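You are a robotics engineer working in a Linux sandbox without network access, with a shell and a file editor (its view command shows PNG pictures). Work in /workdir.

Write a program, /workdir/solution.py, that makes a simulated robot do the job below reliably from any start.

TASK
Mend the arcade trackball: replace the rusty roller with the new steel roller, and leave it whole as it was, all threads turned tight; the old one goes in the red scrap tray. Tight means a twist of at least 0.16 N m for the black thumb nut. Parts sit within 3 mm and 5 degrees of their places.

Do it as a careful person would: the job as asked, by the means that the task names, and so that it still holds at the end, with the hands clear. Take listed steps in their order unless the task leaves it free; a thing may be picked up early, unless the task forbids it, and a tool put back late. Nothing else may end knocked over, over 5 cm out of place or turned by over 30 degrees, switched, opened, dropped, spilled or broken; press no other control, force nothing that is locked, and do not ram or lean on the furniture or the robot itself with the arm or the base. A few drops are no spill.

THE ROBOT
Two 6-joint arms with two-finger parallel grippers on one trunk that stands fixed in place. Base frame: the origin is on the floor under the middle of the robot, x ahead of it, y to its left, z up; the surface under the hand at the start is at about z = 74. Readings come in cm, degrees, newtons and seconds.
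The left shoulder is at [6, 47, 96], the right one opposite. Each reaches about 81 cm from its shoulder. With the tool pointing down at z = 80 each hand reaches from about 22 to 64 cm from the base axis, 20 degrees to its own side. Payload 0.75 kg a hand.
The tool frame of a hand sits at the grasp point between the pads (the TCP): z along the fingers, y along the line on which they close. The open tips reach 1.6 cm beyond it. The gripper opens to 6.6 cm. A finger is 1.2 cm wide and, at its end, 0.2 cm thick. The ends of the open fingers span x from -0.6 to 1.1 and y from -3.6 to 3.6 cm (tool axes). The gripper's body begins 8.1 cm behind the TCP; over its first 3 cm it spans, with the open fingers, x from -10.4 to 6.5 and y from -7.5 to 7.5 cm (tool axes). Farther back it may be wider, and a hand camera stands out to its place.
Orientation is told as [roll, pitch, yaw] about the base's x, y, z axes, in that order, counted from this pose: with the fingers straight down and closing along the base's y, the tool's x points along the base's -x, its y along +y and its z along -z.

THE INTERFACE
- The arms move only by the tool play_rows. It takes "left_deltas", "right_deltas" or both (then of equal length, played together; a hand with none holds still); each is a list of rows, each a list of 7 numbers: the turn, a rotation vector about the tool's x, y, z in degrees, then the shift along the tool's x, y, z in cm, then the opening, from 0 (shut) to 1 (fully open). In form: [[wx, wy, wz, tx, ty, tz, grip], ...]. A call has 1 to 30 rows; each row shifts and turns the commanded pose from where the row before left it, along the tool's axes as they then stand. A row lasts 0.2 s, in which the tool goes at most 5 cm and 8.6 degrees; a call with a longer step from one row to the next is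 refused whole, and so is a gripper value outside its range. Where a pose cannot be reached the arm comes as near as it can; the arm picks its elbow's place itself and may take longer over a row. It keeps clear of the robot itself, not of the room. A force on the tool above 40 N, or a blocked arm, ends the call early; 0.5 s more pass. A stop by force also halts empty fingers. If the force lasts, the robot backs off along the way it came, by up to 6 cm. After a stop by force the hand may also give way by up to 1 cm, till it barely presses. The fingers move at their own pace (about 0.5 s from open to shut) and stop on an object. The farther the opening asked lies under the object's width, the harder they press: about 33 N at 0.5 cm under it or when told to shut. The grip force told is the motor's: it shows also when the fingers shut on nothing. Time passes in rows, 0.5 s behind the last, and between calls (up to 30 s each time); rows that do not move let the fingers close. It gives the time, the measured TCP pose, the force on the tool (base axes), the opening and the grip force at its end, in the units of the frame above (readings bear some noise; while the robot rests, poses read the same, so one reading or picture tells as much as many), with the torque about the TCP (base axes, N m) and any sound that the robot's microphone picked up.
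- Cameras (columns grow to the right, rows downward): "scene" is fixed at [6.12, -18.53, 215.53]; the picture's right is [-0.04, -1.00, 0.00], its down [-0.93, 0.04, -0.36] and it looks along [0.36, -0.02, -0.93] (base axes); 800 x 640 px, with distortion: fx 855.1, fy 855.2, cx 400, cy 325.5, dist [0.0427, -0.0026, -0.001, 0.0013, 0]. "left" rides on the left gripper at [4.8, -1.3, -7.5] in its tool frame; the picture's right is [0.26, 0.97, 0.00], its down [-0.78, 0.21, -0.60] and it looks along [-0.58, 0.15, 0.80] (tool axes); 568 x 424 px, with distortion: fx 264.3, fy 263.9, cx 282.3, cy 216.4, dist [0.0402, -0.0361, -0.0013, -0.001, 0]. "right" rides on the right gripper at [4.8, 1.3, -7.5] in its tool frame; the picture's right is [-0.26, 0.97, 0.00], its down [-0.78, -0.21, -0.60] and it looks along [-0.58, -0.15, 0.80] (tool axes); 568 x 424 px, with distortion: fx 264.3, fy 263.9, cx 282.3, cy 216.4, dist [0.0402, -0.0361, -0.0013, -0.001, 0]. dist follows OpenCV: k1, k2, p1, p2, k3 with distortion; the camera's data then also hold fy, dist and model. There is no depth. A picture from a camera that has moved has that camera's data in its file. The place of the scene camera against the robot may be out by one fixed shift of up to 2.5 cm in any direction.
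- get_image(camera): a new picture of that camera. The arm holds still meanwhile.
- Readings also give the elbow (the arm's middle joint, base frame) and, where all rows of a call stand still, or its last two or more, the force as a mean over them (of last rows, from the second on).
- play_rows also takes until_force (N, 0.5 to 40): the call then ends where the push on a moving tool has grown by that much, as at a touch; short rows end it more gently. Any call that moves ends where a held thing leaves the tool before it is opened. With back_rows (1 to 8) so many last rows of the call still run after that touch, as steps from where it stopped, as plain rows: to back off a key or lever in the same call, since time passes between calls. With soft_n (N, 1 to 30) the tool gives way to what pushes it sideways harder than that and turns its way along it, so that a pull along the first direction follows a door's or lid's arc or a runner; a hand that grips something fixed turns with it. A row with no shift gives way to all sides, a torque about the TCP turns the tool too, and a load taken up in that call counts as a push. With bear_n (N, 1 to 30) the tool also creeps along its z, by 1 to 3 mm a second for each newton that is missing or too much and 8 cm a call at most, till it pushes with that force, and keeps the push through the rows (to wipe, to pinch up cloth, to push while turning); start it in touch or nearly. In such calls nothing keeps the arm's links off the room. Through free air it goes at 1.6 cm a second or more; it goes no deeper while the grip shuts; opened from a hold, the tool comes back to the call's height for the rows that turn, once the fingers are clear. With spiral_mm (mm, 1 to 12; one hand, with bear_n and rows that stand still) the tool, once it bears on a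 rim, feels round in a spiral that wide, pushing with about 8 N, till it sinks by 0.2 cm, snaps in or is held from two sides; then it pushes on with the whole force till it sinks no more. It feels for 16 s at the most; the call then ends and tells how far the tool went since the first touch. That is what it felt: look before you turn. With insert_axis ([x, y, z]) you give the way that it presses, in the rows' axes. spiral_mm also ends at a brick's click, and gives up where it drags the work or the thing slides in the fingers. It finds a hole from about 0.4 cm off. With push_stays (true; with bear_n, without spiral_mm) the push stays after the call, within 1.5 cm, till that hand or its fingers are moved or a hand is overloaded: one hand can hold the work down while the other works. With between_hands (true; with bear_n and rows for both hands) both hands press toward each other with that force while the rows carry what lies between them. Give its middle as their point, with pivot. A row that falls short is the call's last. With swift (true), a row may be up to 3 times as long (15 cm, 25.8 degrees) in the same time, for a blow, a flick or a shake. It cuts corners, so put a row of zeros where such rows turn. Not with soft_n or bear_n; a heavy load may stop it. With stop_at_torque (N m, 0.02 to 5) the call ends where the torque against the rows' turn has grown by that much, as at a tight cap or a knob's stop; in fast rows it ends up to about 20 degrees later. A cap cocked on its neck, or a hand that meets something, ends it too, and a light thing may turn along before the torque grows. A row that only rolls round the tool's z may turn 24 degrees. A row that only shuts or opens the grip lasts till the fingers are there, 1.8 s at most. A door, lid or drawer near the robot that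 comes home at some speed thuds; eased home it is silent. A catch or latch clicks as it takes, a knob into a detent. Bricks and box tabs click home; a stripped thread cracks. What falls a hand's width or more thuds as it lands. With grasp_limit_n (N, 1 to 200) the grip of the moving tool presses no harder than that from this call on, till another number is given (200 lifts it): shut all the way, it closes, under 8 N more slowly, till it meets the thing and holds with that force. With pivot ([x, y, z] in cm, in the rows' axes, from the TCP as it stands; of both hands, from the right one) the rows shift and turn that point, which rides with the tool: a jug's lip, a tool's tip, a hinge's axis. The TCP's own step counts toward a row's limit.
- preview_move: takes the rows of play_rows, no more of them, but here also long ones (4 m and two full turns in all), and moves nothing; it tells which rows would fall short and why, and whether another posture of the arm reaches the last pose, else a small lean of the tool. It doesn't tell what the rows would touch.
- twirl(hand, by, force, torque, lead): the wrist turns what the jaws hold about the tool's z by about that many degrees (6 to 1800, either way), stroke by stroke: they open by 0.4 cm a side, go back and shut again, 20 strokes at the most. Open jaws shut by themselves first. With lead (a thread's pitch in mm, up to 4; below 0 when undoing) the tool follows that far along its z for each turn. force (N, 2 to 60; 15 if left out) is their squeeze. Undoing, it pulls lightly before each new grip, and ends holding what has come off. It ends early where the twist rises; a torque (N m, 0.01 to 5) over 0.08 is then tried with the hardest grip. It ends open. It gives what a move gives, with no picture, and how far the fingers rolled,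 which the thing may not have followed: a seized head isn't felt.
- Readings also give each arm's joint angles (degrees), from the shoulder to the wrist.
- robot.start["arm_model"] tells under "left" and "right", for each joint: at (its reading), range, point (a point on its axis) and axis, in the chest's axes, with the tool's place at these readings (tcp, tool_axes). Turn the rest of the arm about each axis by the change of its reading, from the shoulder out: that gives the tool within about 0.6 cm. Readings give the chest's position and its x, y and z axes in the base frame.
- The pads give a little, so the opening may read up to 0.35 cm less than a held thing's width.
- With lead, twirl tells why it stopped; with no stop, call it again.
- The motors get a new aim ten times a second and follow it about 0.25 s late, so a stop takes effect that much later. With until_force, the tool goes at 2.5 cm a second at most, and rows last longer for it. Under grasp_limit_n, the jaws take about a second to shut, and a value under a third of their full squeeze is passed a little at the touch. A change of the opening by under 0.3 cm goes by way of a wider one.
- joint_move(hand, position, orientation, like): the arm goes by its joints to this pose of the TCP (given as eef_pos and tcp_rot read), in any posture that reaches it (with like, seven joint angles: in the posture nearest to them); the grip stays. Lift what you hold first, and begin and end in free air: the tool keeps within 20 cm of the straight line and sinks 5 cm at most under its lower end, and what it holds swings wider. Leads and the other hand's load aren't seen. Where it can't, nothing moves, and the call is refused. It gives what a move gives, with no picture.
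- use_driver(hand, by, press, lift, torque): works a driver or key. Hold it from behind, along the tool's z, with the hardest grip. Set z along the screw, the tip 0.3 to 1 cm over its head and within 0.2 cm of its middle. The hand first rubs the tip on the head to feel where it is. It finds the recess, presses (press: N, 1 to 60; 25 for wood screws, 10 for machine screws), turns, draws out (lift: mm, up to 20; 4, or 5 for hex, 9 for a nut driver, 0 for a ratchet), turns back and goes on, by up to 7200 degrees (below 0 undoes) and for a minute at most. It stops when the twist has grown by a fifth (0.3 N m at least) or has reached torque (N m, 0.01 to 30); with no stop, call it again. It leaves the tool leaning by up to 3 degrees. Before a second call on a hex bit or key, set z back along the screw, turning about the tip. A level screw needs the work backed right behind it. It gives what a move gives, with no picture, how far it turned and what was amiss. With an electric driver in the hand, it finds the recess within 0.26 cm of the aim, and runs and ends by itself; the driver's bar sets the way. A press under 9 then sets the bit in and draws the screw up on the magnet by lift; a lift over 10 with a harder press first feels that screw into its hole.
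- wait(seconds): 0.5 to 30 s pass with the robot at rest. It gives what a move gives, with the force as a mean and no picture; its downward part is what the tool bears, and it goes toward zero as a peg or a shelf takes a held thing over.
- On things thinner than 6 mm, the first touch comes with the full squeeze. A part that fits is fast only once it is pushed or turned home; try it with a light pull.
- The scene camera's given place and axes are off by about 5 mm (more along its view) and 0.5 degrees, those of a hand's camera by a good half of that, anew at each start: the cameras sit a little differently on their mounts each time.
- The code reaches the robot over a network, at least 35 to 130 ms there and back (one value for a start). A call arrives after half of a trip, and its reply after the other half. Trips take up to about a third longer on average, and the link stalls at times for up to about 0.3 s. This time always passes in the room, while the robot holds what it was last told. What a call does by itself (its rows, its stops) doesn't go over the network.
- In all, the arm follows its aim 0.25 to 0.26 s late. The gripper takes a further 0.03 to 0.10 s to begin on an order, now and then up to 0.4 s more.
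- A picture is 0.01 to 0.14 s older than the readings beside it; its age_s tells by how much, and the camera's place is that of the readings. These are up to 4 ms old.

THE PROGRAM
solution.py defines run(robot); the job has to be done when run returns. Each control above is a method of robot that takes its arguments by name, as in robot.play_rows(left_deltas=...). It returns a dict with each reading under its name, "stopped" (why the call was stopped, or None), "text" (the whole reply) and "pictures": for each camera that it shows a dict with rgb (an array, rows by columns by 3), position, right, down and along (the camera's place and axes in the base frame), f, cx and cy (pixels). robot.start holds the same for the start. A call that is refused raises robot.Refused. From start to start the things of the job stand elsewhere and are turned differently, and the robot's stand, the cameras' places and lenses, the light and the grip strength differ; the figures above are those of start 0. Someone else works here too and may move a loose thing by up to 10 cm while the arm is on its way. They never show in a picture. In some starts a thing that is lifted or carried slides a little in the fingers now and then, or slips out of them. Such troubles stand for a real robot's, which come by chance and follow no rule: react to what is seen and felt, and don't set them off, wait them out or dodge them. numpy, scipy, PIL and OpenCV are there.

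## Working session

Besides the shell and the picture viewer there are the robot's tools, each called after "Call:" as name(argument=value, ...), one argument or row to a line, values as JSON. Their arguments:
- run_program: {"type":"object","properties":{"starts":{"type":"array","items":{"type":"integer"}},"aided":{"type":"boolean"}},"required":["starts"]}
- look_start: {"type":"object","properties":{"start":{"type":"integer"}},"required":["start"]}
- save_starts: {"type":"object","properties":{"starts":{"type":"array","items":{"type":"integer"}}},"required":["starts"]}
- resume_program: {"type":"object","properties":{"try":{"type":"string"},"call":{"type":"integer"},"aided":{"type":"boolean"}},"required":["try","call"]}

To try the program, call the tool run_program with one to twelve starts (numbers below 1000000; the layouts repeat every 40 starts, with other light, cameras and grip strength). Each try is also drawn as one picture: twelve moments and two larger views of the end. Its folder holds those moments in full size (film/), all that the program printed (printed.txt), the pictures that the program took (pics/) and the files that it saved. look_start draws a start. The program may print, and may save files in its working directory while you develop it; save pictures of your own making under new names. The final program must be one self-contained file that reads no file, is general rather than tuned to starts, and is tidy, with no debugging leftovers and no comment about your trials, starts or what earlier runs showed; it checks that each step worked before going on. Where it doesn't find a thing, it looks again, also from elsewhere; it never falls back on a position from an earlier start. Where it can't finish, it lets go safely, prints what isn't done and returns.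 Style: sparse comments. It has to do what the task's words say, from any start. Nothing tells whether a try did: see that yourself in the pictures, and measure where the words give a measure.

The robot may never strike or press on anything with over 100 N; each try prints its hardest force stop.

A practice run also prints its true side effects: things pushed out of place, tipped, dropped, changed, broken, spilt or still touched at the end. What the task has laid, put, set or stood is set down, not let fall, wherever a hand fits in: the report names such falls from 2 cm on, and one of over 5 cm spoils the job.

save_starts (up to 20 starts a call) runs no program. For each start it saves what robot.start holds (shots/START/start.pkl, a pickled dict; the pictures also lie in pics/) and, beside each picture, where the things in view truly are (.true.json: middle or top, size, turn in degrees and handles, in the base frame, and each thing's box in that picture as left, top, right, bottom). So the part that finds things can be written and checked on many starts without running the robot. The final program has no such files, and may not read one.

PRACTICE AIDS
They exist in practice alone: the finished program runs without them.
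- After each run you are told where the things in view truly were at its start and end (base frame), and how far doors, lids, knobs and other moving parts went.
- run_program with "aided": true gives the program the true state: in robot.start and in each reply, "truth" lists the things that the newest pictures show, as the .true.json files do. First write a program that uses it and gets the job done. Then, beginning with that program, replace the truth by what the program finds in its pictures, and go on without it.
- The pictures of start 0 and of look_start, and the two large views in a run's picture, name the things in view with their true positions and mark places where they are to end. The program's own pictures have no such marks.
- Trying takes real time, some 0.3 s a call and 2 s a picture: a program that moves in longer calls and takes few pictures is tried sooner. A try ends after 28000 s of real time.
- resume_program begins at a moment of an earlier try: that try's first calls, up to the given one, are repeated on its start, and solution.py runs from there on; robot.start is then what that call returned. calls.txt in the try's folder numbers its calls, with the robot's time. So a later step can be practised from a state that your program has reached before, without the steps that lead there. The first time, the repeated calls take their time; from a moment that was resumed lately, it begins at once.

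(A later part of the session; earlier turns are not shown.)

View /workdir/pics/m.png

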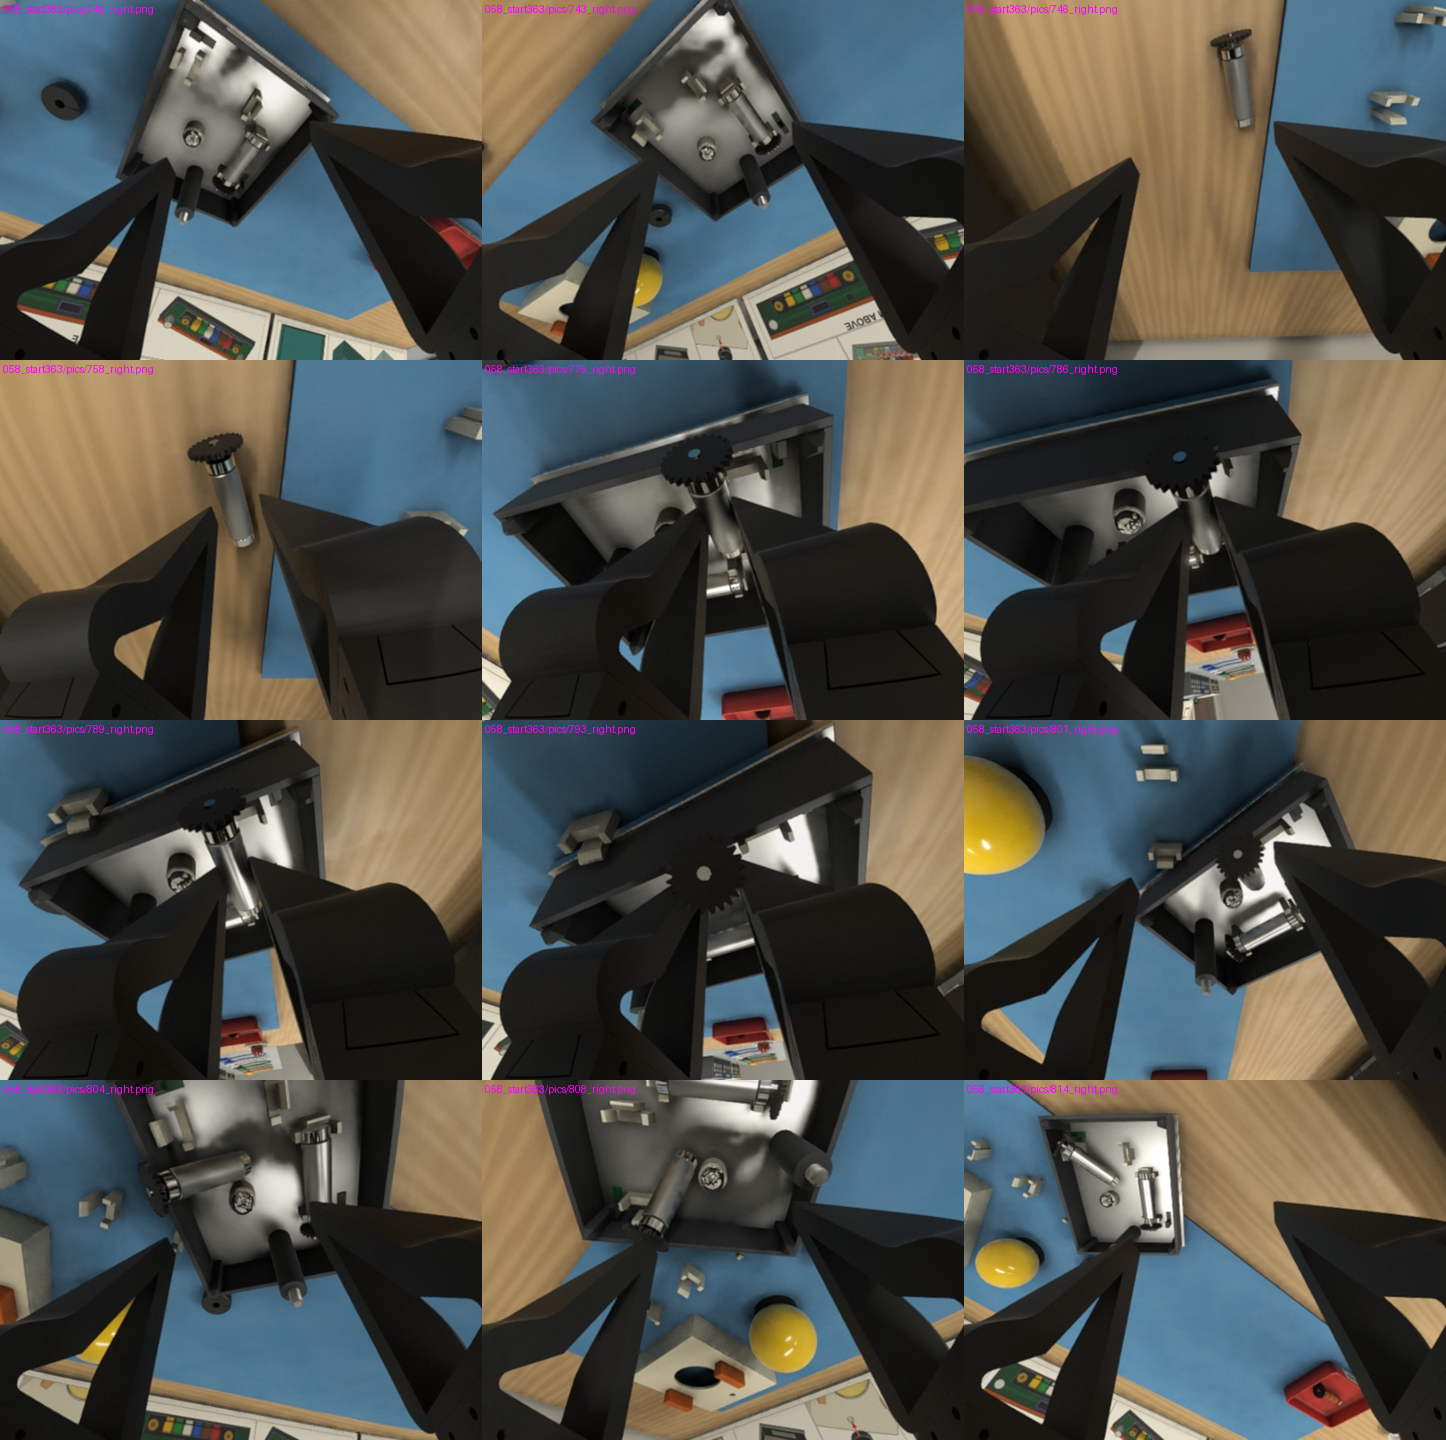

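View /workdir/runs/058_start363/pics/811_scene.png

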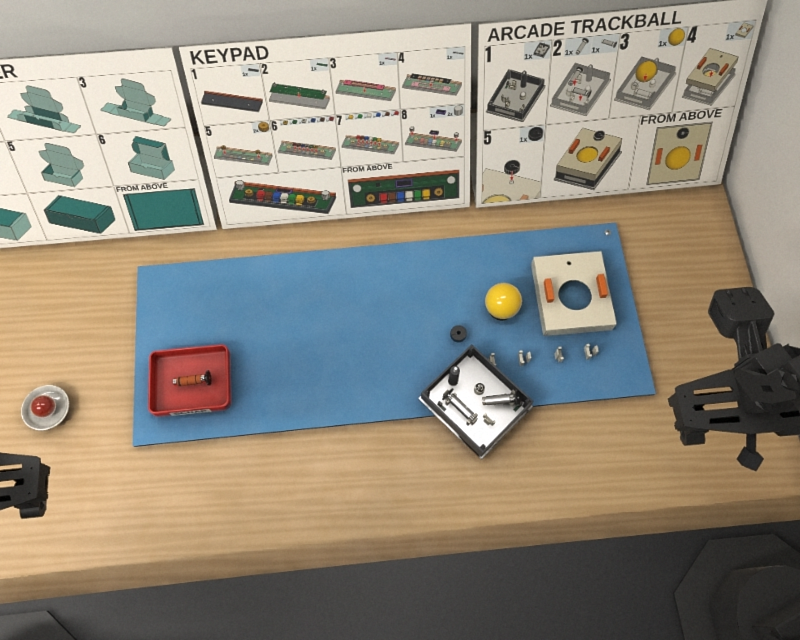

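```bash
cd /workdir && cat dev/o.py; echo ------; cat dev/fake.py; echo ------; cat dev/hooks.py; echo ------; cat dev/dbg.py; echo -----; cat dev/t1.py; echo -----; cat dev/m26.py; echo ----; cat runs/058_start363/pics/786_right.json
```

```text
import glob, pickle, sys, time
for _f in sorted(glob.glob('/workdir/src/[a-z]_*.py')): exec(compile(open(_f).read(), _f, 'exec'))
np.set_printoptions(precision=2, suppress=True, linewidth=200)
def load(run, which=None):
    L = pickle.load(open(sorted(glob.glob(f'/workdir/runs/{run}*/log.pkl'), key=len)[0], 'rb'))
    views = []
    for i, d in enumerate(L['views']):
        if which is not None and not (which(i, d) if callable(which) else i in which): continue
        v = View(dict(d['lens'], rgb=cv2.imdecode(d['png'], 1)))
        v.T, v.q, v.width, v.truth, v.n, v.tag, v.i, v.notes = d['T'], d['q'], d['width'], d['truth'], d['n'], d['tag'], i, d.get('notes')
        v.run = run; v.blind = cv2.imdecode(d['blind'], 0); v.hand = d.get('hand'); v.side = d.get('side')
        views.append(v)
    load.L = L
    return views
def ortho(v, origin, u, w, ur, wr, s=60, T=np.eye(4), grid=True):
    """picture of the plane origin + a*u + b*w; a to the right, b up"""
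    a, b = np.meshgrid(np.arange(ur[0], ur[1], 1 / s), np.arange(wr[1], wr[0], -1 / s))
    px = v.project(apply(T, np.array(origin, float) + a[..., None] * u + b[..., None] * w)).astype(np.float32)
    im = cv2.remap(v.rgb, px, None, cv2.INTER_CUBIC)
    im = (255 * (im / 255) ** .6).astype(np.uint8)[..., ::-1].copy()
    if grid:
        for k in range(int(np.ceil(ur[0])), int(ur[1]) + 1):
            for m in range(int(np.ceil(wr[0])), int(wr[1]) + 1):
                cv2.drawMarker(im, (int((k - ur[0]) * s), int((wr[1] - m) * s)), (0, 255, 0), 0, 5)
            cv2.putText(im, str(k), (int((k - ur[0]) * s) - 5, 12), 0, .4, (255, 0, 255))
        for m in range(int(np.ceil(wr[0])), int(wr[1]) + 1): cv2.putText(im, str(m), (2, int((wr[1] - m) * s) + 4), 0, .4, (255, 0, 255))
    return im
def tile(ims, cols, name='m'):
    h, w = max(i.shape[0] for i in ims), max(i.shape[1] for i in ims)
    out = np.zeros(((len(ims) + cols - 1) // cols * h, cols * w, 3), np.uint8)
    for k, i in enumerate(ims): out[k // cols * h:k // cols * h + i.shape[0], k % cols * w:k % cols * w + i.shape[1]] = i
    cv2.imwrite(f'/workdir/pics/{name}.png', out)
def big(v, s=1.5, gamma=.7):
    im = cv2.resize((255 * (v.rgb / 255) ** gamma).astype(np.uint8)[..., ::-1], None, fx=s, fy=s, interpolation=cv2.INTER_CUBIC)
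    cv2.putText(im, f'{getattr(v, "i", "")} n{getattr(v, "n", "")} {getattr(v, "tag", "")}', (3, 14), 0, .5, (255, 0, 255))
    return im
def dots(im, px, s, col=(0, 255, 0), r=1):
    for p in np.clip(np.reshape(px, (-1, 2)), -999, 9999): cv2.circle(im, tuple((((p + .5) * s - .5) * 8).astype(int).tolist()), int(r * 8), col, -1, cv2.LINE_AA, 3)
    return im
def tri(*obs):
    A, b = np.zeros((3, 3)), np.zeros(3)
    for v, px in obs:
        o = v.T[:3, 3]; d = unit(v.at_height(px, -50) - o); M = np.eye(3) - np.outer(d, d); A += M; b += M @ o
    return np.linalg.solve(A, b)
exec('NAMES =' + open('/workdir/dev/dbg.py').read().split('NAMES =')[1].split('_place =')[0])
def crop(v, p, half=70, s=2.5, px=(), gamma=.8):
    im = big(v, s, gamma)
    for q, col in px: dots(im, q, s, col)
    c = np.clip(v.project(p), half, np.array(v.rgb.shape[1::-1]) - half)
    x, y = ((c - half) * s).astype(int); im = im[y:y + int(2 * half * s), x:x + int(2 * half * s)].copy()
    cv2.putText(im, f'{getattr(v, "run", "")} {v.i}', (3, 14), 0, .5, (255, 0, 255))
    return im

THINGS = {t.name: t for t in (Tray(), Ring(), Housing(), Cover(), Ball(), Nut(), Roller('rusty roller', 'rust'), Roller('new roller', 'steel'), Roller('sound roller', 'steel'))}
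def bodies_of(v): return [(THINGS[n].shapes, T) for n, T in v.notes.items() if n != 'load' and T is not None]
def overlay(v, name, T=None, s=1.5, reach=3, im=None):
    th = THINGS[name]; T = v.notes[name] if T is None else T
    im = big(v, s) if im is None else im
    dots(im, v.project(apply(T, v.outline(th.shapes, T, bodies_of(v))[0])), s, (0, 0, 255), 1.3)
    return dots(im, v.edges(th.shapes, T, reach, bodies_of(v))[1], s, (0, 255, 0), 1.1)
import json
def shot(n, cam='scene'):
    s = pickle.load(open(f'/workdir/shots/{n}/start.pkl', 'rb'))
    v = View(s['pictures'][cam]); v.i = n; v.run = cam
    v.truth = {t['name']: t for f in glob.glob(f'/workdir/shots/{n}/pics/*true.json') for t in json.load(open(f))['things'] if 'centre' in t}
    b = v.truth['blue work board']['centre']; v.origin = np.array([b[0] - 7.5, b[1], 74.8])
    return v
------
"""kinematic stand-in: checks planning only. usage: fake.py start..."""
exec(open('/workdir/dev/o.py').read())
import json, types
BARE = np.load('/workdir/pics/bare_032_start8.npy') | np.load('/workdir/pics/bare_032_start37.npy')
OUT = []; STAT = {}
def drive(self, path, rest=1, touching=False, **o):
    if not np.all(np.abs(np.diff([self.goal, *path], axis=0)) < 30): raise Stuck('no smooth way')
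    for q in path:
        m = min((q - self.limits[:, 0]).min(), (self.limits[:, 1] - q).min())
        if m < STAT['limit'][0]: STAT["limit"] = (int(m), int(np.argmin(np.minimum(q - self.limits[:, 0], self.limits[:, 1] - q))), STAT['step'])
        STAT['rows'] += 1
    if path: self.q = self.goal = self.aim = path[-1]
    self.support = 0; self.torque = 0.5 if JOB.turns < .3 and STAT['step'] == 8 else 0
    self.width = self.opening if self.opening > 0 else WIDTH[0]
    self.check_load()
Arm.drive = drive
Arm.look = lambda self: types.SimpleNamespace(outline=lambda *a: ([],))
Bench.track = lambda *a: True
Bench.check_hold = lambda *a: None
def find(self, thing, guesses=None):
    point = thing.pose[:3, 3]; arm = self.nearest(point)
    return [self.look_at(arm, point, 13 + thing.shapes[0].half.max(), roll) for roll in (70, 0, -70)]
Bench.find = find
WIDTH = [0]
_reach = Bench.reach_for
def reach_for(self, arm, thing, *a):
    WIDTH[0] = thing.width; return _reach(self, arm, thing, *a)
Bench.reach_for = reach_for
_choose = Bench.choose
def choose(self, t, *c):
    o = _choose(self, t, *c)
    if t is not self.nut or len(c) > 1: OUT.append(f"{t.name.split()[t is self.nut]}:{o[0].side[0]}" + '/'.join('%.0f' % x.ravel()[sum(c).argmin()] for x in c))
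    return o
Bench.choose = choose
_spot = Bench.free_spot
def free_spot(self, *a, **k):
    o = _spot(self, *a, **k); OUT.append('@%.0f,%.0f' % tuple(o[:2, 3])); return o
Bench.free_spot = free_spot
def comes_free(self, arm):
    if STAT['step'] == 1:
        self.unmount(self.nut); arm.load = self.nut; return True
    return False
Job.comes_free = comes_free
Bench.fit = lambda s, t, v, g, f: (g, 1)
def colour_at(views, colour, points): return np.array([points[:, 0].mean() < 0], float)
def setup(n, seed=0):
    global JOB
    start = pickle.load(open(f'/workdir/shots/{n}/start.pkl', 'rb'))
    truth = {t['name']: t for f in glob.glob(f'/workdir/shots/{n}/pics/*true.json') for t in json.load(open(f))['things'] if 'centre' in t}
    JOB = J = Job(types.SimpleNamespace(start=start))
    b = truth['blue work board']['centre']; rng = np.random.default_rng(seed * 100 + n)
    for a in J.arms: a.base = frame(-np.array([b[0] - 7.5, b[1], 74.8])); a.errors = rng.normal(size=18) * ERROR_SPREAD * np.r_[[.4] * 3, [.8] * 3, [.3] * 12] * (seed > 0)
    J.housing.pose = HOME; J.mount(J.ball, J.housing, Housing.ball_seat); J.mount(J.cover, J.housing, Housing.cover_seat); J.mount(J.nut, J.cover, Cover.nut_seat)
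    J.board.pose = flat((7.5, 0, 0)); J.tray.pose = flat((1.5, 31, 0)); J.ring.pose = flat((9, -18.5, 0)); J.new.pose = true_pose('new roller', truth)
    J.chart = Chart(J.ground); J.chart.mark(BARE.ravel())
    for t in (J.housing, J.tray, J.ring, J.new):
        if t.pose is not None: J.chart.add_thing(t)
    OUT.clear(); STAT.update(limit=(99,), rows=0, step=0)
    return J
if __name__ == '__main__':
    seed = int(sys.argv[1])
    for n in map(int, sys.argv[2:]):
        J = setup(n, seed); t0 = time.time()
        if J.new.pose is None: print(n, 'roller hidden'); continue
        p = '(%.0f,%.0f,%.1f,y%.0f)' % (*J.new.pose[:3, 3], heading(J.new.pose[:3, 0]))
        try:
            for a in J.arms: J.park(a)
            J.find(J.new)
            for STAT['step'], (name, f) in list(enumerate(J.steps()))[1:]: f()
            J.clear_hands()
        except Stuck as e: OUT.append('STUCK ' + str(e))
        print(n, p, *OUT, STAT['limit'], STAT['rows'], flush=True)
------

def wrap_method(cls, name, after=None, before=None):
    f = getattr(cls, name)
    def g(self, *a, **k):
        old = TAG[0]
        if before: before(self, *a, **k)
        try: out = f(self, *a, **k)
        finally: TAG[0] = old
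        if after: after(self, out, *a, **k)
        return out
    setattr(cls, name, g)
def err(thing, pose=None):
    T = true_pose(thing.name)
    if T is None: return ''
    P = thing.pose if pose is None else pose
    d = (P - T)[:3, 3]
    ang = '' if thing.name in ('ball', 'thumb nut', 'ball rest') else ' y%.0f' % wrap(heading(P[:3, 0]) - heading(T[:3, 0]))
    tilt = np.degrees(np.arcsin(P[2, 0])) if 'roller' in thing.name else np.degrees(np.arccos(min(P[2, 2], 1)))
    return f"err{d}{ang} t{tilt:.0f}/{TRUTH[NAMES[thing.name]]['tilt'] if thing.name in NAMES else ''}"
SHARES = []
_fit = fit_part
def fit_part(*a, **k):
    out = _fit(*a, **k); SHARES.append(round(out[1], 2)); return out
def shares():
    s = ' '.join('%.2f' % x for x in SHARES); SHARES.clear(); return s
def tag(t):
    TAG[0] = t; SHARES.clear()
def P(*a): print(NCALL[0], *a)
def felt(arm): return f"w{arm.width} F{arm.reply[arm.side + '_contact_force']} tz{arm.reply[arm.side + '_wrist_torque'][2]}"
JOB = []
wrap_method(Bench, '__init__', lambda s, o, *a: JOB.append(s))
def notes(s, view):
    view.rec['notes'] = view.notes = {t.name: t.pose for t in JOB[0].things}; view.notes['load'] = s.load and s.load.name
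wrap_method(Arm, 'look', notes)
wrap_method(Bench, 'scene', lambda s, v, *a: (v.rec.update(T=v.T), notes(s.right, v)))
wrap_method(Arm, 'fit_to_edges', lambda s, o, v, *a: len(v) > 3 and P('cal', s.side, '%.2f' % o))
wrap_method(Bench, 'inspect', lambda s, o, t, g: P('  inspect', t.name, shares(), o and (t.pose[:3, 3], err(t))), lambda s, t, g: tag('inspect ' + t.name))
wrap_method(Bench, 'track', lambda s, o, t, v: P('    track', t.name, shares(), err(t)), lambda s, t, v: SHARES.clear())
wrap_method(Bench, 'check_hold', lambda s, o, a, v: P('    hold', a.load.name, shares()[:4], gap(a.hold, HOLD[0]), err(a.load)), lambda s, a, v: (SHARES.clear(), HOLD.__setitem__(0, a.hold)))
HOLD = [None]
wrap_method(Bench, 'choose', lambda s, o, t, *c: (t is not s.nut or len(c) > 1) and P('  choose', t.name, o[0].side, ['%.0f' % x.ravel()[sum(c).argmin()] for x in c], ['%.0f' % x.min() for x in c]))
wrap_method(Bench, 'reach_for', None, lambda s, a, t, *r: tag('reach ' + t.name))
wrap_method(Bench, 'pick', lambda s, o, a, t, h: P('  picked', t.name, felt(a), 'lean %.0f roll %.0f' % (norm(a.attitude(a.pose)[0]), a.attitude(a.pose)[1])))
wrap_method(Bench, 'hover', None, lambda s, a, *r: tag('hover ' + a.load.name))
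wrap_method(Bench, 'release', None, lambda s, a, *r: a.load and P('  release', a.load.name, felt(a), a.load.pose[:3, 3]))
wrap_method(Bench, 'slide', lambda s, o, t, g: P('  slid', t.name, 'housing now', gap(true_pose('housing'), HOME)[2:5] if true_pose('housing') is not None else '', nut_truth()))
STROKES = []
def sw(s, o, *a, **k):
    if k.get('touching', True): STROKES.append('%d' % round(100 * s.arm.torque) + ('(%.2f %.2f %.2f F%.0f)' % (*((s.arm.pose @ s.arm.hold) - s.nut.pose)[:3, 3], s.arm.reply[s.arm.side + '_contact_force'][2]) if len(a) > 1 else ''))
wrap_method(Swivel, 'to', sw)
def nut_truth():
    N, C = true_pose('thumb nut'), true_pose('cover')
    return '' if N is None else f"nut{apply(inv(C @ Cover.nut_seat), N[:3, 3])} y{TRUTH['black thumb nut']['yaw']:.0f} t{TRUTH['black thumb nut']['tilt']} cover{gap(C, HOME)[2:5]}"
def strokes(s, a, *r):
    if STROKES: P('  twist', *STROKES, 'turns %.2f' % s.turns, 'Fz', a.reply[a.side + '_contact_force'][2], nut_truth()); STROKES.clear()
wrap_method(Job, 'release', None, strokes)
FITS = []
wrap_method(Bench, 'fit', lambda s, o, t, v, *a: FITS.append((apply(inv(o[0]) @ v[0].hand, PINCH)[2], o[1], v[0].hand[2, 3], s.working.reply[s.working.side + '_contact_force'][2])))
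wrap_method(Job, 'comes_free', lambda s, o, a: P('  pull', o, 'gap %.2f->%.2f share %.2f %.2f z %.2f->%.2f F %.0f->%.0f' % tuple(np.transpose(FITS[-2:]).ravel()), nut_truth()), strokes)
def verdict():
    H = true_pose('housing')
    if H is None: return
    J = JOB[0]
    print('END housing', gap(H, HOME)[2:5], *[f"{n} {gap(true_pose(n), H @ s)[2 if n in ('cover', 'new roller') else 3:]}" for n, s in (('new roller', Housing.roller_seats[0]), ('ball', Housing.ball_seat), ('cover', Housing.cover_seat), ('thumb nut', Housing.cover_seat @ Cover.nut_seat))])
------


# ---- dev only
import pickle
np.set_printoptions(precision=2, suppress=True, linewidth=200)
LOG = []
TAG = ['']
TRUTH = {}
def note_truth(r):
    for t in r.get('truth') or []:
        if 'centre' in t: TRUTH[t['name']] = t
class Spy:
    def __init__(self, robot):
        self.r = robot; self.start = robot.start; self.Refused = robot.Refused; self.n = 0; note_truth(robot.start)
    def __getattr__(self, name):
        def call(**k):
            out = getattr(self.r, name)(**k); self.n += 1; note_truth(out); NCALL[0] = self.n
            odd = [l for l in out['text'].split('\n') if not l.startswith(('time', 'left_', 'right_', 'chest', 'taken', 'head')) and 'joints allow' not in l and 'stops so far' not in l]
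            if odd: print('  !', self.n, odd)
            return out
        return call
NCALL = [0]
_vinit = View.__init__
def _init(self, picture):
    _vinit(self, picture)
    self.rec = dict(tag=TAG[0], n=NCALL[0], lens={k: x for k, x in picture.items() if k != 'rgb'}, png=cv2.imencode('.png', self.rgb)[1], T=self.T, q=None, width=None, blind=cv2.imencode('.png', self.blind)[1], truth=dict(TRUTH))
    LOG.append(self.rec)
View.__init__ = _init
def dump(arms=(), extra=None):
    pickle.dump(dict(views=LOG, extra=extra, arms={a.side: dict(base=a.base, errors=a.errors, mount=a.mount) for a in arms}, start={k: v for k, v in arms[0].robot.start.items() if k != 'pictures'}), open('log.pkl', 'wb'))

def tr(*names):
    return ' | '.join(f"{' '.join(n.split()[::len(n.split())-1 or 1])} {t['centre']} y{t['yaw']} t{t['tilt']}" for n, t in TRUTH.items() if any(k in n for k in names))

NAMES = {'scrap tray': 'red scrap tray', 'housing': 'arcade trackball housing', 'cover': 'cream trackball cover', 'ball': 'large yellow ball', 'thumb nut': 'black thumb nut', 'rusty roller': 'rusty roller', 'new roller': 'new steel roller'}
def true_pose(name, truth=None):
    truth = TRUTH if truth is None else truth
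    if name == 'ball rest': return flat((9, -18.4, 0))
    if NAMES.get(name) not in truth or 'blue work board' not in truth: return None
    b = truth['blue work board']['centre']; O = np.array([b[0] - 7.5, b[1], 74.8])
    t = truth[NAMES[name]]; c = t['centre'] - O
    if 'roller' in name:
        tilt = 0 if c[2] > 1.4 else 5.2
        return flat(c, t['yaw']) @ frame(R=turn(Y * -tilt)) @ frame(X * -.3)
    if name == 'scrap tray': return flat(c * [1, 1, 0], t['yaw'] + 90)
    if name == 'housing': return flat(c * [1, 1, 0], t['yaw'] + 90) @ frame(X * -.85)
    if name == 'cover': return flat(c, t['yaw'] + 90) @ frame((-.85, 0, .61))
    return flat(c)
_place = Arm.place_camera
def _pc(self, view):
    view.side, view.hand = self.side, self.pose_of(view.q)
    _place(self, view)
    view.rec.update(T=view.T, q=view.q, width=view.width, side=view.side, hand=view.hand, blind=cv2.imencode('.png', view.blind)[1])
    return view
Arm.place_camera = _pc
-----
def show(arm, tag, goal=None):
    r = arm.reply
    print(NCALL[0], tag, 'miss', None if goal is None else gap(goal, arm.pose), 'lead', arm.aim - arm.q, 'w', arm.width, 'F', r[arm.side + '_contact_force'], r[arm.side + '_wrist_torque'])
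-----

import traceback, builtins
def slide2(self, part, goal, method):
    ways = np.array([norm(apply(goal @ tool, PINCH) - apply(part.pose @ tool, PINCH)) for tool, _ in part.grasps])
    costs = self.grasp_costs(part, part.pose)
    arm, hold = self.choose(part, costs + 60 * (ways < ways.max() - 0.01))
    grasp = self.reach_for(arm, part, hold)
    give = 0.15 * unit(apply(goal @ grasp, PINCH) - apply(part.pose @ grasp, PINCH))
    arm.grip(0, grasp_limit_n=FULL_GRIP)
    tool = goal @ inv(part.pose) @ arm.pose
    def creep(tries, within=0.05, gain=0.7):
        for _ in range(tries):
            if norm((apply(tool, PINCH) - apply(arm.pose, PINCH))[:2]) < within: break
            q = arm.q + gain * (arm.fine_joints_for(raised(tool, (apply(arm.pose, PINCH) - apply(tool, PINCH))[2]), arm.q) - arm.q)
            arm.drive([q + [0, 0, 0, 0, 0, 1.5], q])
    def rocked(angle): return goal @ flat((0, 0, 0), angle) @ inv(goal) @ tool
    if method == 'F':
        for angle in (8, -7, 6, -5, 4, -3, 1.5, 0): arm.move(rocked(angle), pace=0.3)
        creep(8)
    if method == 'G':
        arm.move(tool, pace=0.2)
        creep(14)
    if method == 'H':
        arm.move(tool, pace=0.2)
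        for angle in (6, -6, 5, -5, 4, -3, 1.5, 0):
            a = arm.pose; d = gap(rocked(angle), a)
            arm.follow([frame(a[:3, 3] + d[3:] * k, turn(d[:3] * k) @ a[:3, :3]) for k in (1 / 3, 2 / 3, 1)], fine=True)
        creep(8)
    if method == 'I':
        for angle in (5, -5, 4, -4, 3, -3, 2, -2, 1, 0): arm.move(rocked(angle), pace=0.3)
        creep(8, gain=1)
    r = arm.reply
    info = dict(side=arm.side, bar=apply(grasp, PINCH)[1], lean=norm(arm.attitude(arm.pose)[0]), miss=np.r_[gap(arm.pose, tool)[2], apply(arm.pose, PINCH) - apply(tool, PINCH)], F=r[arm.side + '_contact_force'], T=r[arm.side + '_wrist_torque'])
    self.note(part, goal)
    self.release(arm, part.opening)
    self.find(part)
    return info
def run(robot):
    robot = Spy(robot)
    J = Job(robot); rec = []
    rng = np.random.default_rng(int(abs(sum(robot.start['right_eef_pos'])) * 100))
    global P
    P = lambda *a: None
    try:
        J.survey(); J.find(J.cover)
        for method in 'FGHI' * 4:
            goal = flat((*rng.uniform(-.5, .5, 2), 0), rng.uniform(-3, 3)) @ Housing.cover_seat
            before = gap(J.cover.pose, goal)[2:5]
            try: info = slide2(J, J.cover, goal, method)
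            except Mishap as m:
                print('mishap', method, m); J.let_go(); J.find(J.cover); continue
            rec.append(dict(info, method=method, before=before, after=gap(J.cover.pose, goal)[2:5], true=gap(true_pose('cover'), goal)[2:5], nut=TRUTH['black thumb nut']['yaw'] - TRUTH['cream trackball cover']['yaw'], call=NCALL[0]))
    except Exception: print(traceback.format_exc()[-900:])
    LOG.clear(); dump(J.arms, rec)
----
{"position": [42.76, -11.98, 84.61], "right": [-0.9776, 0.1841, 0.102], "down": [0.1942, 0.6015, 0.775], "along": [0.0813, 0.7774, -0.6238], "f": 264.3, "cx": 282.3, "cy": 216.4, "fy": 263.9, "dist": [0.0402, -0.0361, -0.0013, -0.001, 0], "model": "radial", "age_s": 0.044}
```

```bash
cd /workdir && sed -n 31,172p solution.py; sed -n 365,586p solution.py
```

```text
# ---------------------------------------------------------------- geometry

def turn(vector):
    return cv2.Rodrigues(np.radians(np.asarray(vector, float)))[0]


def turn_of(R):
    return Rotation.from_matrix(R).as_rotvec(degrees=True)


def frame(point=(0, 0, 0), R=np.eye(3)):
    T = np.eye(4)
    T[:3, :3], T[:3, 3] = R, point
    return T


def flat(point, yaw=0.0):
    return frame(point, turn(Z * yaw))


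def twist(six):
    return frame(six[3:], turn(six[:3]))


def apply(T, points):
    return np.asarray(points, float) @ T[:3, :3].T + T[:3, 3]


def apply_each(poses, points):
    poses = np.asarray(poses)
    return points @ np.swapaxes(poses[..., :3, :3], -1, -2) + poses[..., None, :3, 3]


def gap(goal, now):
    return np.r_[turn_of(goal[:3, :3] @ now[:3, :3].T), goal[:3, 3] - now[:3, 3]]


def raised(T, height):
    return frame(Z * height) @ T


def unit(vector):
    return vector / max(norm(vector), 1e-9)


def heading(vector):
    return np.degrees(np.arctan2(vector[..., 1], vector[..., 0]))


def wrap(angle):
    return (angle + 180) % 360 - 180


def swing(a, b):
    """The rotation vector that takes direction a to direction b."""
    axis = np.cross(a, b)
    return unit(axis) * np.degrees(np.arctan2(norm(axis), a @ b))


def ramp(value, low, high):
    return np.clip((value - low) / (high - low), 0, 1)


def robust_fit(residuals, x, sigma, scale, steps=3):
    """Reweighted Gauss-Newton with a zero-mean prior on x."""
    for _ in range(steps):
        r = residuals(x)
        J = np.array([(residuals(x + e) - r) / 1e-3 for e in np.eye(len(x)) * 1e-3])
        weight = 1 / (1 + (r / scale) ** 2) ** 2 / max(scale, 1) ** 2
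        x = x - np.linalg.solve(J * weight @ J.T + np.diag(sigma ** -2.0), J @ (weight * r) + x / sigma ** 2)
    return x


class Shape:
    """An axis-aligned box, cylinder or sphere; `rounded` names the axes in which it is round."""

    def __init__(self, colour, centre, half, rounded='', solid=True):
        self.colour, self.solid = colour, solid
        self.centre, self.half = np.array(centre, float), np.array(half, float)
        self.rounded = np.array([axis in rounded for axis in 'xyz'])

    def vertices(self, eye):
        angles = np.linspace(0, 2 * np.pi, 40, endpoint=False)
        circle = np.c_[np.cos(angles), np.sin(angles)]
        if self.rounded.all():
            sight = eye - self.centre
            near = min(self.half[0] / norm(sight), 0.99)
            rim = np.c_[circle * np.sqrt(1 - near ** 2), np.full(len(circle), near)]
            corners = rim @ turn(swing(Z, sight)).T
        elif self.rounded.any():
            corners = np.ones((len(circle), 3))
            corners[:, self.rounded] = circle
            corners = np.r_[corners, -corners]
        else:
            corners = np.array(list(itertools.product((-1, 1), repeat=3)))
        return self.centre + corners * self.half

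    def hides(self, eye, points):
        half = np.maximum(self.half - 0.03, 0.01)
        start, way = (eye - self.centre) / half, (points - eye) / half + 1e-9
        ends = np.sort([(-1 - start) / way, (1 - start) / way], axis=0)
        enter, leave = np.maximum(ends[0].max(1), 0), np.minimum(ends[1].min(1), 1)
        if self.rounded.any():
            start, way = start[self.rounded], way[:, self.rounded]
            a, b = (way ** 2).sum(1), way @ start
            root = np.sqrt(np.maximum(b ** 2 - a * (start @ start - 1), 0))
            enter, leave = np.maximum(enter, (-b - root) / a), np.minimum(leave, (-b + root) / a)
        return enter < leave

    def surface(self, spacing=1.0):
        counts = (2 * self.half / spacing).astype(int) + 2
        grid = np.array(list(itertools.product(*[np.linspace(-1, 1, count) for count in counts])))
        grid = grid[np.abs(grid).max(1) == 1]
        grid[:, self.rounded] /= np.maximum(norm(grid[:, self.rounded], axis=1, keepdims=True), 1)
        return self.centre + grid * self.half

    def distance(self, points):
        """Signed distance of points from the surface."""
        local = points - self.centre
        beyond = (np.abs(local) - self.half)[:, ~self.rounded]
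        if self.rounded.any():
            beyond = np.c_[beyond, norm(local[:, self.rounded], axis=1) - self.half[self.rounded][0]]
        return norm(np.maximum(beyond, 0), axis=1) + np.minimum(beyond.max(1), 0)


def box(colour, xs, ys, zs, solid=True):
    limits = np.array([xs, ys, zs], float)
    return Shape(colour, limits.mean(1), np.abs(limits[:, 1] - limits[:, 0]) / 2, solid=solid)


def walls(xs, ys, top):
    return [*[box(None, (x, x + inward), ys, (0, top)) for x, inward in zip(xs, (0.3, -0.3))],
            *[box(None, xs, (y, y + inward), (0, top)) for y, inward in zip(ys, (0.3, -0.3))]]


def post(colour, x, y, radius, zs, solid=True):
    return Shape(colour, (x, y, np.mean(zs)), (radius, radius, (zs[1] - zs[0]) / 2), 'xy', solid)


def shaft(colour, radius, xs):
    return Shape(colour, (np.mean(xs), 0, 0), ((xs[1] - xs[0]) / 2, radius, radius), 'yz')

# ---------------------------------------------------------------- pictures

BOARD_TINT = (-0.42, -0.27)
# Soft colour classes of a = log(R/G), b = log(G/B) and v = log brightness against the board's.
COLOURS = {
    'blue': lambda a, b, v: ramp(-a - b, 0.3, 0.5),
    'yellow': lambda a, b, v: ramp(b - a, 0.4, 0.7),
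    'yellowish': lambda a, b, v: 1.5 * ramp(b, -0.2, 1) * ramp(v, -1.2, -0.6),
    'orange': lambda a, b, v: ramp(np.minimum(a, b), 0.33, 0.45),
    'red': lambda a, b, v: ramp(a - b, 0.3, 0.55),
    'cream': lambda a, b, v: ramp(-abs(a + b - 0.1), -0.42, -0.09) * ramp(v, -0.8, -0.4),
    'wood': lambda a, b, v: ramp(a + b, 0.17, 0.27) * ramp(-a - b, -0.8, -0.6) * ramp(v, -0.9, -0.6),
    'ground': lambda *tones: COLOURS['blue'](*tones) + COLOURS['wood'](*tones),
    'steel': lambda a, b, v: ramp(a + b, -0.5, -0.25) * ramp(-a - b, -0.27, -0.1) * ramp(v, -0.9, -0.5),
    'grey': lambda a, b, v: ramp(-abs(a + b + 0.07), -0.4, -0.2) * ramp(-v, -0.35, 0.45),
    'dark': lambda a, b, v: np.maximum(0.1 - v, 0),
    'black': lambda a, b, v: np.maximum(ramp(-v, 0.2, 1.1), ramp(-v, 0.05, 0.35) * (1 - COLOURS['ground'](a, b, v))),
}
COLOURS['rust'] = COLOURS['orange']
# Metal mirrors what is around it, so any edge may be its outline.
SHINY = ['steel', 'rust', 'grey']


class View:
    """A picture with its lens; T is the camera's pose."""

    def __init__(self, picture):
        self.lens = picture
        self.rgb = np.asarray(picture['rgb'])
        axes = np.c_[picture['right'], picture['down'], picture['along']]
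        self.T = frame(picture['position'], turn(turn_of(axes)))
        self.blind = np.zeros(self.rgb.shape[:2], np.uint8)
        self.smooth = cv2.GaussianBlur(self.rgb.astype(np.float32), (0, 0), 0.7)
        log = np.log(self.smooth + 8)
        a, b, v = log[..., 0] - log[..., 1], log[..., 1] - log[..., 2], log.mean(2)
        board = (a < -0.2) & (a + b < -0.3) & (b < -0.05) & (self.rgb.max(2) > 50)
        usual = [np.median(c[board]) for c in (a, b, v)] if board.sum() > 500 else (-0.38, -0.22, 4.8)
        self.tones = a - usual[0] + BOARD_TINT[0], b - usual[1] + BOARD_TINT[1], v - usual[2]

    def colour(self, name):
        return 1 - self.colour(name[4:]) if name.startswith('not ') else COLOURS[name](*self.tones).astype(np.float32)

    def project(self, points, camera=None):
        camera = self.T if camera is None else camera
        local = (np.asarray(points, float) - camera[:3, 3]) @ camera[:3, :3]
        depth = np.maximum(local[..., 2], 0.05)
        x, y = local[..., 0] / depth, local[..., 1] / depth
        k1, k2, p1, p2 = self.lens.get('dist', np.zeros(5))[:4]
        u, v = np.clip(x, -1.5, 1.5), np.clip(y, -1.5, 1.5)
        r2 = np.minimum(x * x + y * y, 2.2)
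        radial = 1 + r2 * (k1 + k2 * r2)
        x = x * radial + 2 * p1 * u * v + p2 * (r2 + 2 * u * u)
        y = y * radial + 2 * p2 * u * v + p1 * (r2 + 2 * v * v)
        f = self.lens['f']
        return np.stack([f * x + self.lens['cx'], self.lens.get('fy', f) * y + self.lens['cy']], -1)

    def pixels_per_cm(self, point):
        return self.lens['f'] / norm(point - self.T[:3, 3], axis=-1)

    def shows(self, pixels):
        return sample(1 - self.blind, pixels) > 0

    def blobs(self, colour, least=6):
        """Centre and area of each patch of a colour, largest first."""
        _, _, stats, centres = cv2.connectedComponentsWithStats((self.colour(colour) > 0.5).astype(np.uint8))
        order = 1 + np.argsort(-stats[1:, 4])
        return [(centres[i], stats[i, 4]) for i in order if stats[i, 4] >= least]

    def outline(self, shapes, T, others=(), spacing=4.0):
        """Visible silhouette points of a part (in its frame), their picture normals and colours."""
        eye = apply(inv(T), self.T[:3, 3])
        points, normals, colours = [], [], []
        for shape in shapes:
            if shape.colour is None:
                continue
            corners = shape.vertices(eye)
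            pixels = self.project(apply(T, corners))
            hull = cv2.convexHull(pixels.astype(np.float32), returnPoints=False).ravel()
            after = np.roll(hull, -1)
            sides = pixels[after] - pixels[hull]
            length = np.maximum(norm(sides, axis=1), 1e-6)
            run = np.r_[0, np.cumsum(np.minimum(length, 60 * spacing))]
            at = np.interp(np.arange(spacing / 2, run[-1], spacing), run, np.arange(len(run)))
            side = np.minimum(at.astype(int), len(hull) - 1)
            share = (at - side)[:, None]
            points.append(corners[hull[side]] * (1 - share) + corners[after[side]] * share)
            normals.append((sides[:, ::-1] * [1, -1] / length[:, None])[side])
            colours += [shape.colour] * len(side)
        points, normals = np.vstack(points), np.vstack(normals)
        keep = self.sees(apply(T, points), [(shapes, T), *[body for body in others if body[0] is not shapes]])
        return points[keep], normals[keep], np.array(colours)[keep]

    def sees(self, points, bodies):
        keep = self.shows(self.project(points))
        rays = points - self.T[:3, 3]
        lengths = norm(rays, axis=1)
        for shapes, T in bodies:
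            eye, local = apply(inv(T), self.T[:3, 3]), apply(inv(T), points)
            for shape in shapes:
                sight = T[:3, :3] @ (shape.centre - eye)
                near = keep & (sight @ sight - (rays @ sight / lengths) ** 2 < shape.half @ shape.half)
                if shape.solid and near.any():
                    keep[near] = ~shape.hides(eye, local[near])
        return keep

    def edges(self, shapes, T, reach, others=()):
        """Matches the outline to colour edges: points, pixels found, normals and how many were sought."""
        points, normals, colours = self.outline(shapes, T, others)
        steps = np.arange(-reach - 2.5, reach + 2.6, 0.5)
        pixels = self.project(apply(T, points))
        lines = pixels[:, None] + normals[:, None] * steps[:, None]
        inside = np.zeros(lines.shape[:2])
        for colour in set(colours):
            inside[colours == colour] = sample(self.colour(colour), lines[colours == colour])
        rgb = sample(self.smooth, lines)
        slope = norm(rgb[:, 3:-7] - rgb[:, 7:-3], axis=2)
        shiny = np.isin(colours, SHINY)[:, None] * (1 - sample(self.colour('ground'), lines[:, :-10]))
        gate = ramp(np.maximum(inside[:, :-10] - inside[:, 10:], 0.2 * shiny), 0.05, 0.35) * self.shows(lines[:, 5:-5])
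        steps = steps[5:-5]
        peak = (slope[:, 1:-1] >= slope[:, :-2]) & (slope[:, 1:-1] > slope[:, 2:]) & (slope[:, 1:-1] > 8)
        merit = peak * (np.sqrt(slope) * gate * np.exp(-0.5 * (steps / reach) ** 2))[:, 1:-1]
        rows, best = np.arange(len(points)), merit.argmax(1)
        before, top, behind = (slope[rows, best + k] for k in range(3))
        offset = steps[best + 1] + 0.25 * (before - behind) / np.minimum(before - 2 * top + behind, -1e-6)
        found = merit[rows, best] > 1
        return points[found], (pixels + normals * offset[:, None])[found], normals[found], len(points)


def sample(image, pixels):
    """Values of an image at an array of pixels; zero outside it."""
    count = pixels.size // 2
    grid = np.zeros((count // 256 + 1, 256, 2), np.float32)
    grid.reshape(-1, 2)[:count] = np.clip(pixels.reshape(-1, 2), -9, 9000)
    values = cv2.remap(image, grid, None, cv2.INTER_LINEAR).reshape(-1, *image.shape[2:])
    return values[:count].reshape(pixels.shape[:-1] + image.shape[2:])


def fit_part(views, shapes, guess, freedom, others=(), reaches=(12, 8, 5, 3, 2), pivot=None):
    """Refines a part's pose on its edges. Gives the pose and the share of its outline that fits."""
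    def moved(x):
        return pivot @ twist(x) @ local

    def residuals(x):
        T = moved(x)
        return np.concatenate([((view.project(apply(T, points)) - pixels) * normals).sum(1)
                               for view, (points, pixels, normals, _) in zip(views, matches)])

    pivot = frame(guess[:3, 3]) if pivot is None else pivot
    x, local = np.zeros(6), inv(pivot) @ guess
    for reach in reaches:
        matches = [view.edges(shapes, moved(x), reach, others) for view in views]
        x = robust_fit(residuals, x, np.array(freedom, float), reach / 2)
    sought = sum(match[3] for match in matches)
    return moved(x), (np.abs(residuals(x)) < 1.2).sum() / max(sought, 20)


def colour_at(views, colour, points, others=()):
    """How much of a colour points have, as the mean over the views that see them."""
    total, count = np.full(len(points), 0.003), np.full(len(points), 0.01)
    for view in views:
        seen = view.sees(points, others)
        total[seen] += np.clip(sample(view.colour(colour), view.project(points[seen])), 0, 1)
        count += seen
    return total / count


def search(views, signs, centre, reach, level, yaws, others=(), step=0.3):
    """Scores flat poses near a centre by the colours at a thing's signs. Gives the best few, best first."""
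    margin = int(max(norm(np.array(points)[:, :2], axis=1).max() for _, points in signs) / step) + 1
    size = 2 * int(reach / step) + 1
    ticks = (np.arange(size + 2 * margin) - size // 2 - margin) * step
    grid = np.stack(np.broadcast_arrays(centre[0] + ticks[:, None], centre[1] + ticks, 0), -1)
    grid[..., 2] = level(grid)
    layers = {(colour, z): colour_at(views, colour, grid.reshape(-1, 3) + Z * z, others).reshape(grid.shape[:2])
              for colour, z in {(colour, points[0][2]) for colour, points in signs}}
    scores = np.ones((len(yaws), size, size))
    for (score, yaw), (colour, points) in itertools.product(zip(scores, yaws), signs):
        cells = np.rint(apply(flat((0, 0, 0), yaw), points)[:, :2] / step).astype(int) + margin
        score *= sum(layers[colour, points[0][2]][i:i + size, j:j + size] for i, j in cells) / len(cells)
    found, apart = [], int(2.5 / step)
    for _ in range(3):
        k, i, j = np.unravel_index(scores.argmax(), scores.shape)
        alike = np.abs(wrap(np.array(yaws) - yaws[k])) < 90
        around = alike, slice(max(i - apart, 0), i + apart), slice(max(j - apart, 0), j + apart)
        peak = np.argwhere(scores[around] >= 0.9 * scores[k, i, j])
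        yaw = yaws[k] + wrap(np.array(yaws)[alike][peak[:, 0]] - yaws[k]).mean()
        point = grid[peak[:, 1] + around[1].start + margin, peak[:, 2] + around[2].start + margin].mean(0)
        found.append((scores[k, i, j], flat(point, yaw)))
        scores[around] = 0
    return found


class Chart:
    """A map of the ground on which pictures have shown that no unknown thing stands."""
    cell, extent = 0.15, 45

    def __init__(self, ground):
        ticks = np.arange(-self.extent, self.extent, self.cell)
        self.points = np.stack(np.broadcast_arrays(ticks, ticks[:, None], 0), -1)
        self.points[..., 2] = ground(self.points) + 1
        self.bare = np.zeros(self.points.shape[:2], bool)
        self.mark(False)

    def mark(self, bare):
        self.bare[~self.bare] = bare
        inner, outer = (cv2.distanceTransform(mask.astype(np.uint8), cv2.DIST_L2, 5)
                        for mask in (self.bare, ~self.bare))
        self.distance = (inner - outer) * self.cell

    def add_view(self, view):
        points = self.points[~self.bare]
        ground = cv2.erode((view.colour('ground') > 0.5) * (1 - view.blind), np.ones((3, 3), np.uint8))
        self.mark((sample(ground, view.project(points)) > 0) & (view.pixels_per_cm(points) > 7))

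    def add_thing(self, thing):
        points = apply(inv(thing.pose), self.points[~self.bare])
        self.mark(np.any([shape.distance(points) < 0.25 for shape in thing.shapes], axis=0))

    def room(self, points):
        return sample(self.distance, (points[..., :2] + self.extent) / self.cell)
```

Call:
save_starts(
  starts=[363],
)

```text
shots/363: start.pkl, pics/000_scene.true.json, pics/000_right.true.json, pics/000_left.true.json
```

```bash
cd /workdir && ls runs/058_start363/pics | grep png | head -40 | tr '\n' ' '; echo; for n in 775 786 789 793; do cat runs/058_start363/pics/${n}_right.json | cut -c1-160; echo; done; ls runs | sed 's/_start.*//' | uniq -c | tail -25; ls runs/*/log.pkl | wc -l; nproc
```

```text
000_left.png 000_right.png 000_scene.png 004_scene.png 009_right.png 013_right.png 017_right.png 021_right.png 025_right.png 029_right.png 033_right.png 036_right.png 040_right.png 046_left.png 050_left.png 054_left.png 058_left.png 062_left.png 066_left.png 070_left.png 074_left.png 077_left.png 081_left.png 084_left.png 088_left.png 093_right.png 097_right.png 100_right.png 104_right.png 107_right.png 111_right.png 114_right.png 118_right.png 125_right.png 171_right.png 179_right.png 222_right.png 232_right.png 280_right.png 292_right.png 
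{"position": [44.11, -10.89, 86.15], "right": [-0.9747, 0.2219, -0.0258], "down": [0.1691, 0.8084, 0.5639], "along": [0.146, 0.5453, -0.8254], "f": 264.3, "cx":

{"position": [42.76, -11.98, 84.61], "right": [-0.9776, 0.1841, 0.102], "down": [0.1942, 0.6015, 0.775], "along": [0.0813, 0.7774, -0.6238], "f": 264.3, "cx": 2

{"position": [39.39, -22.92, 86.08], "right": [-0.9916, 0.1083, 0.0708], "down": [0.1262, 0.6888, 0.7138], "along": [0.0285, 0.7168, -0.6967], "f": 264.3, "cx":

{"position": [40.33, -23.26, 83.88], "right": [-0.9836, 0.1748, 0.045], "down": [0.1501, 0.6534, 0.7419], "along": [0.1003, 0.7365, -0.669], "f": 264.3, "cx": 2

      2 030
      4 031
      4 032
      8 033
      8 038
      1 039
      7 040
      8 041
      5 042
      3 043
      8 044
      8 045
      1 046
      1 047
      8 048
      8 049
      8 050
      8 051
      8 052
      8 053
      4 054
      4 055
      8 056
      8 057
      8 058
101
2
```

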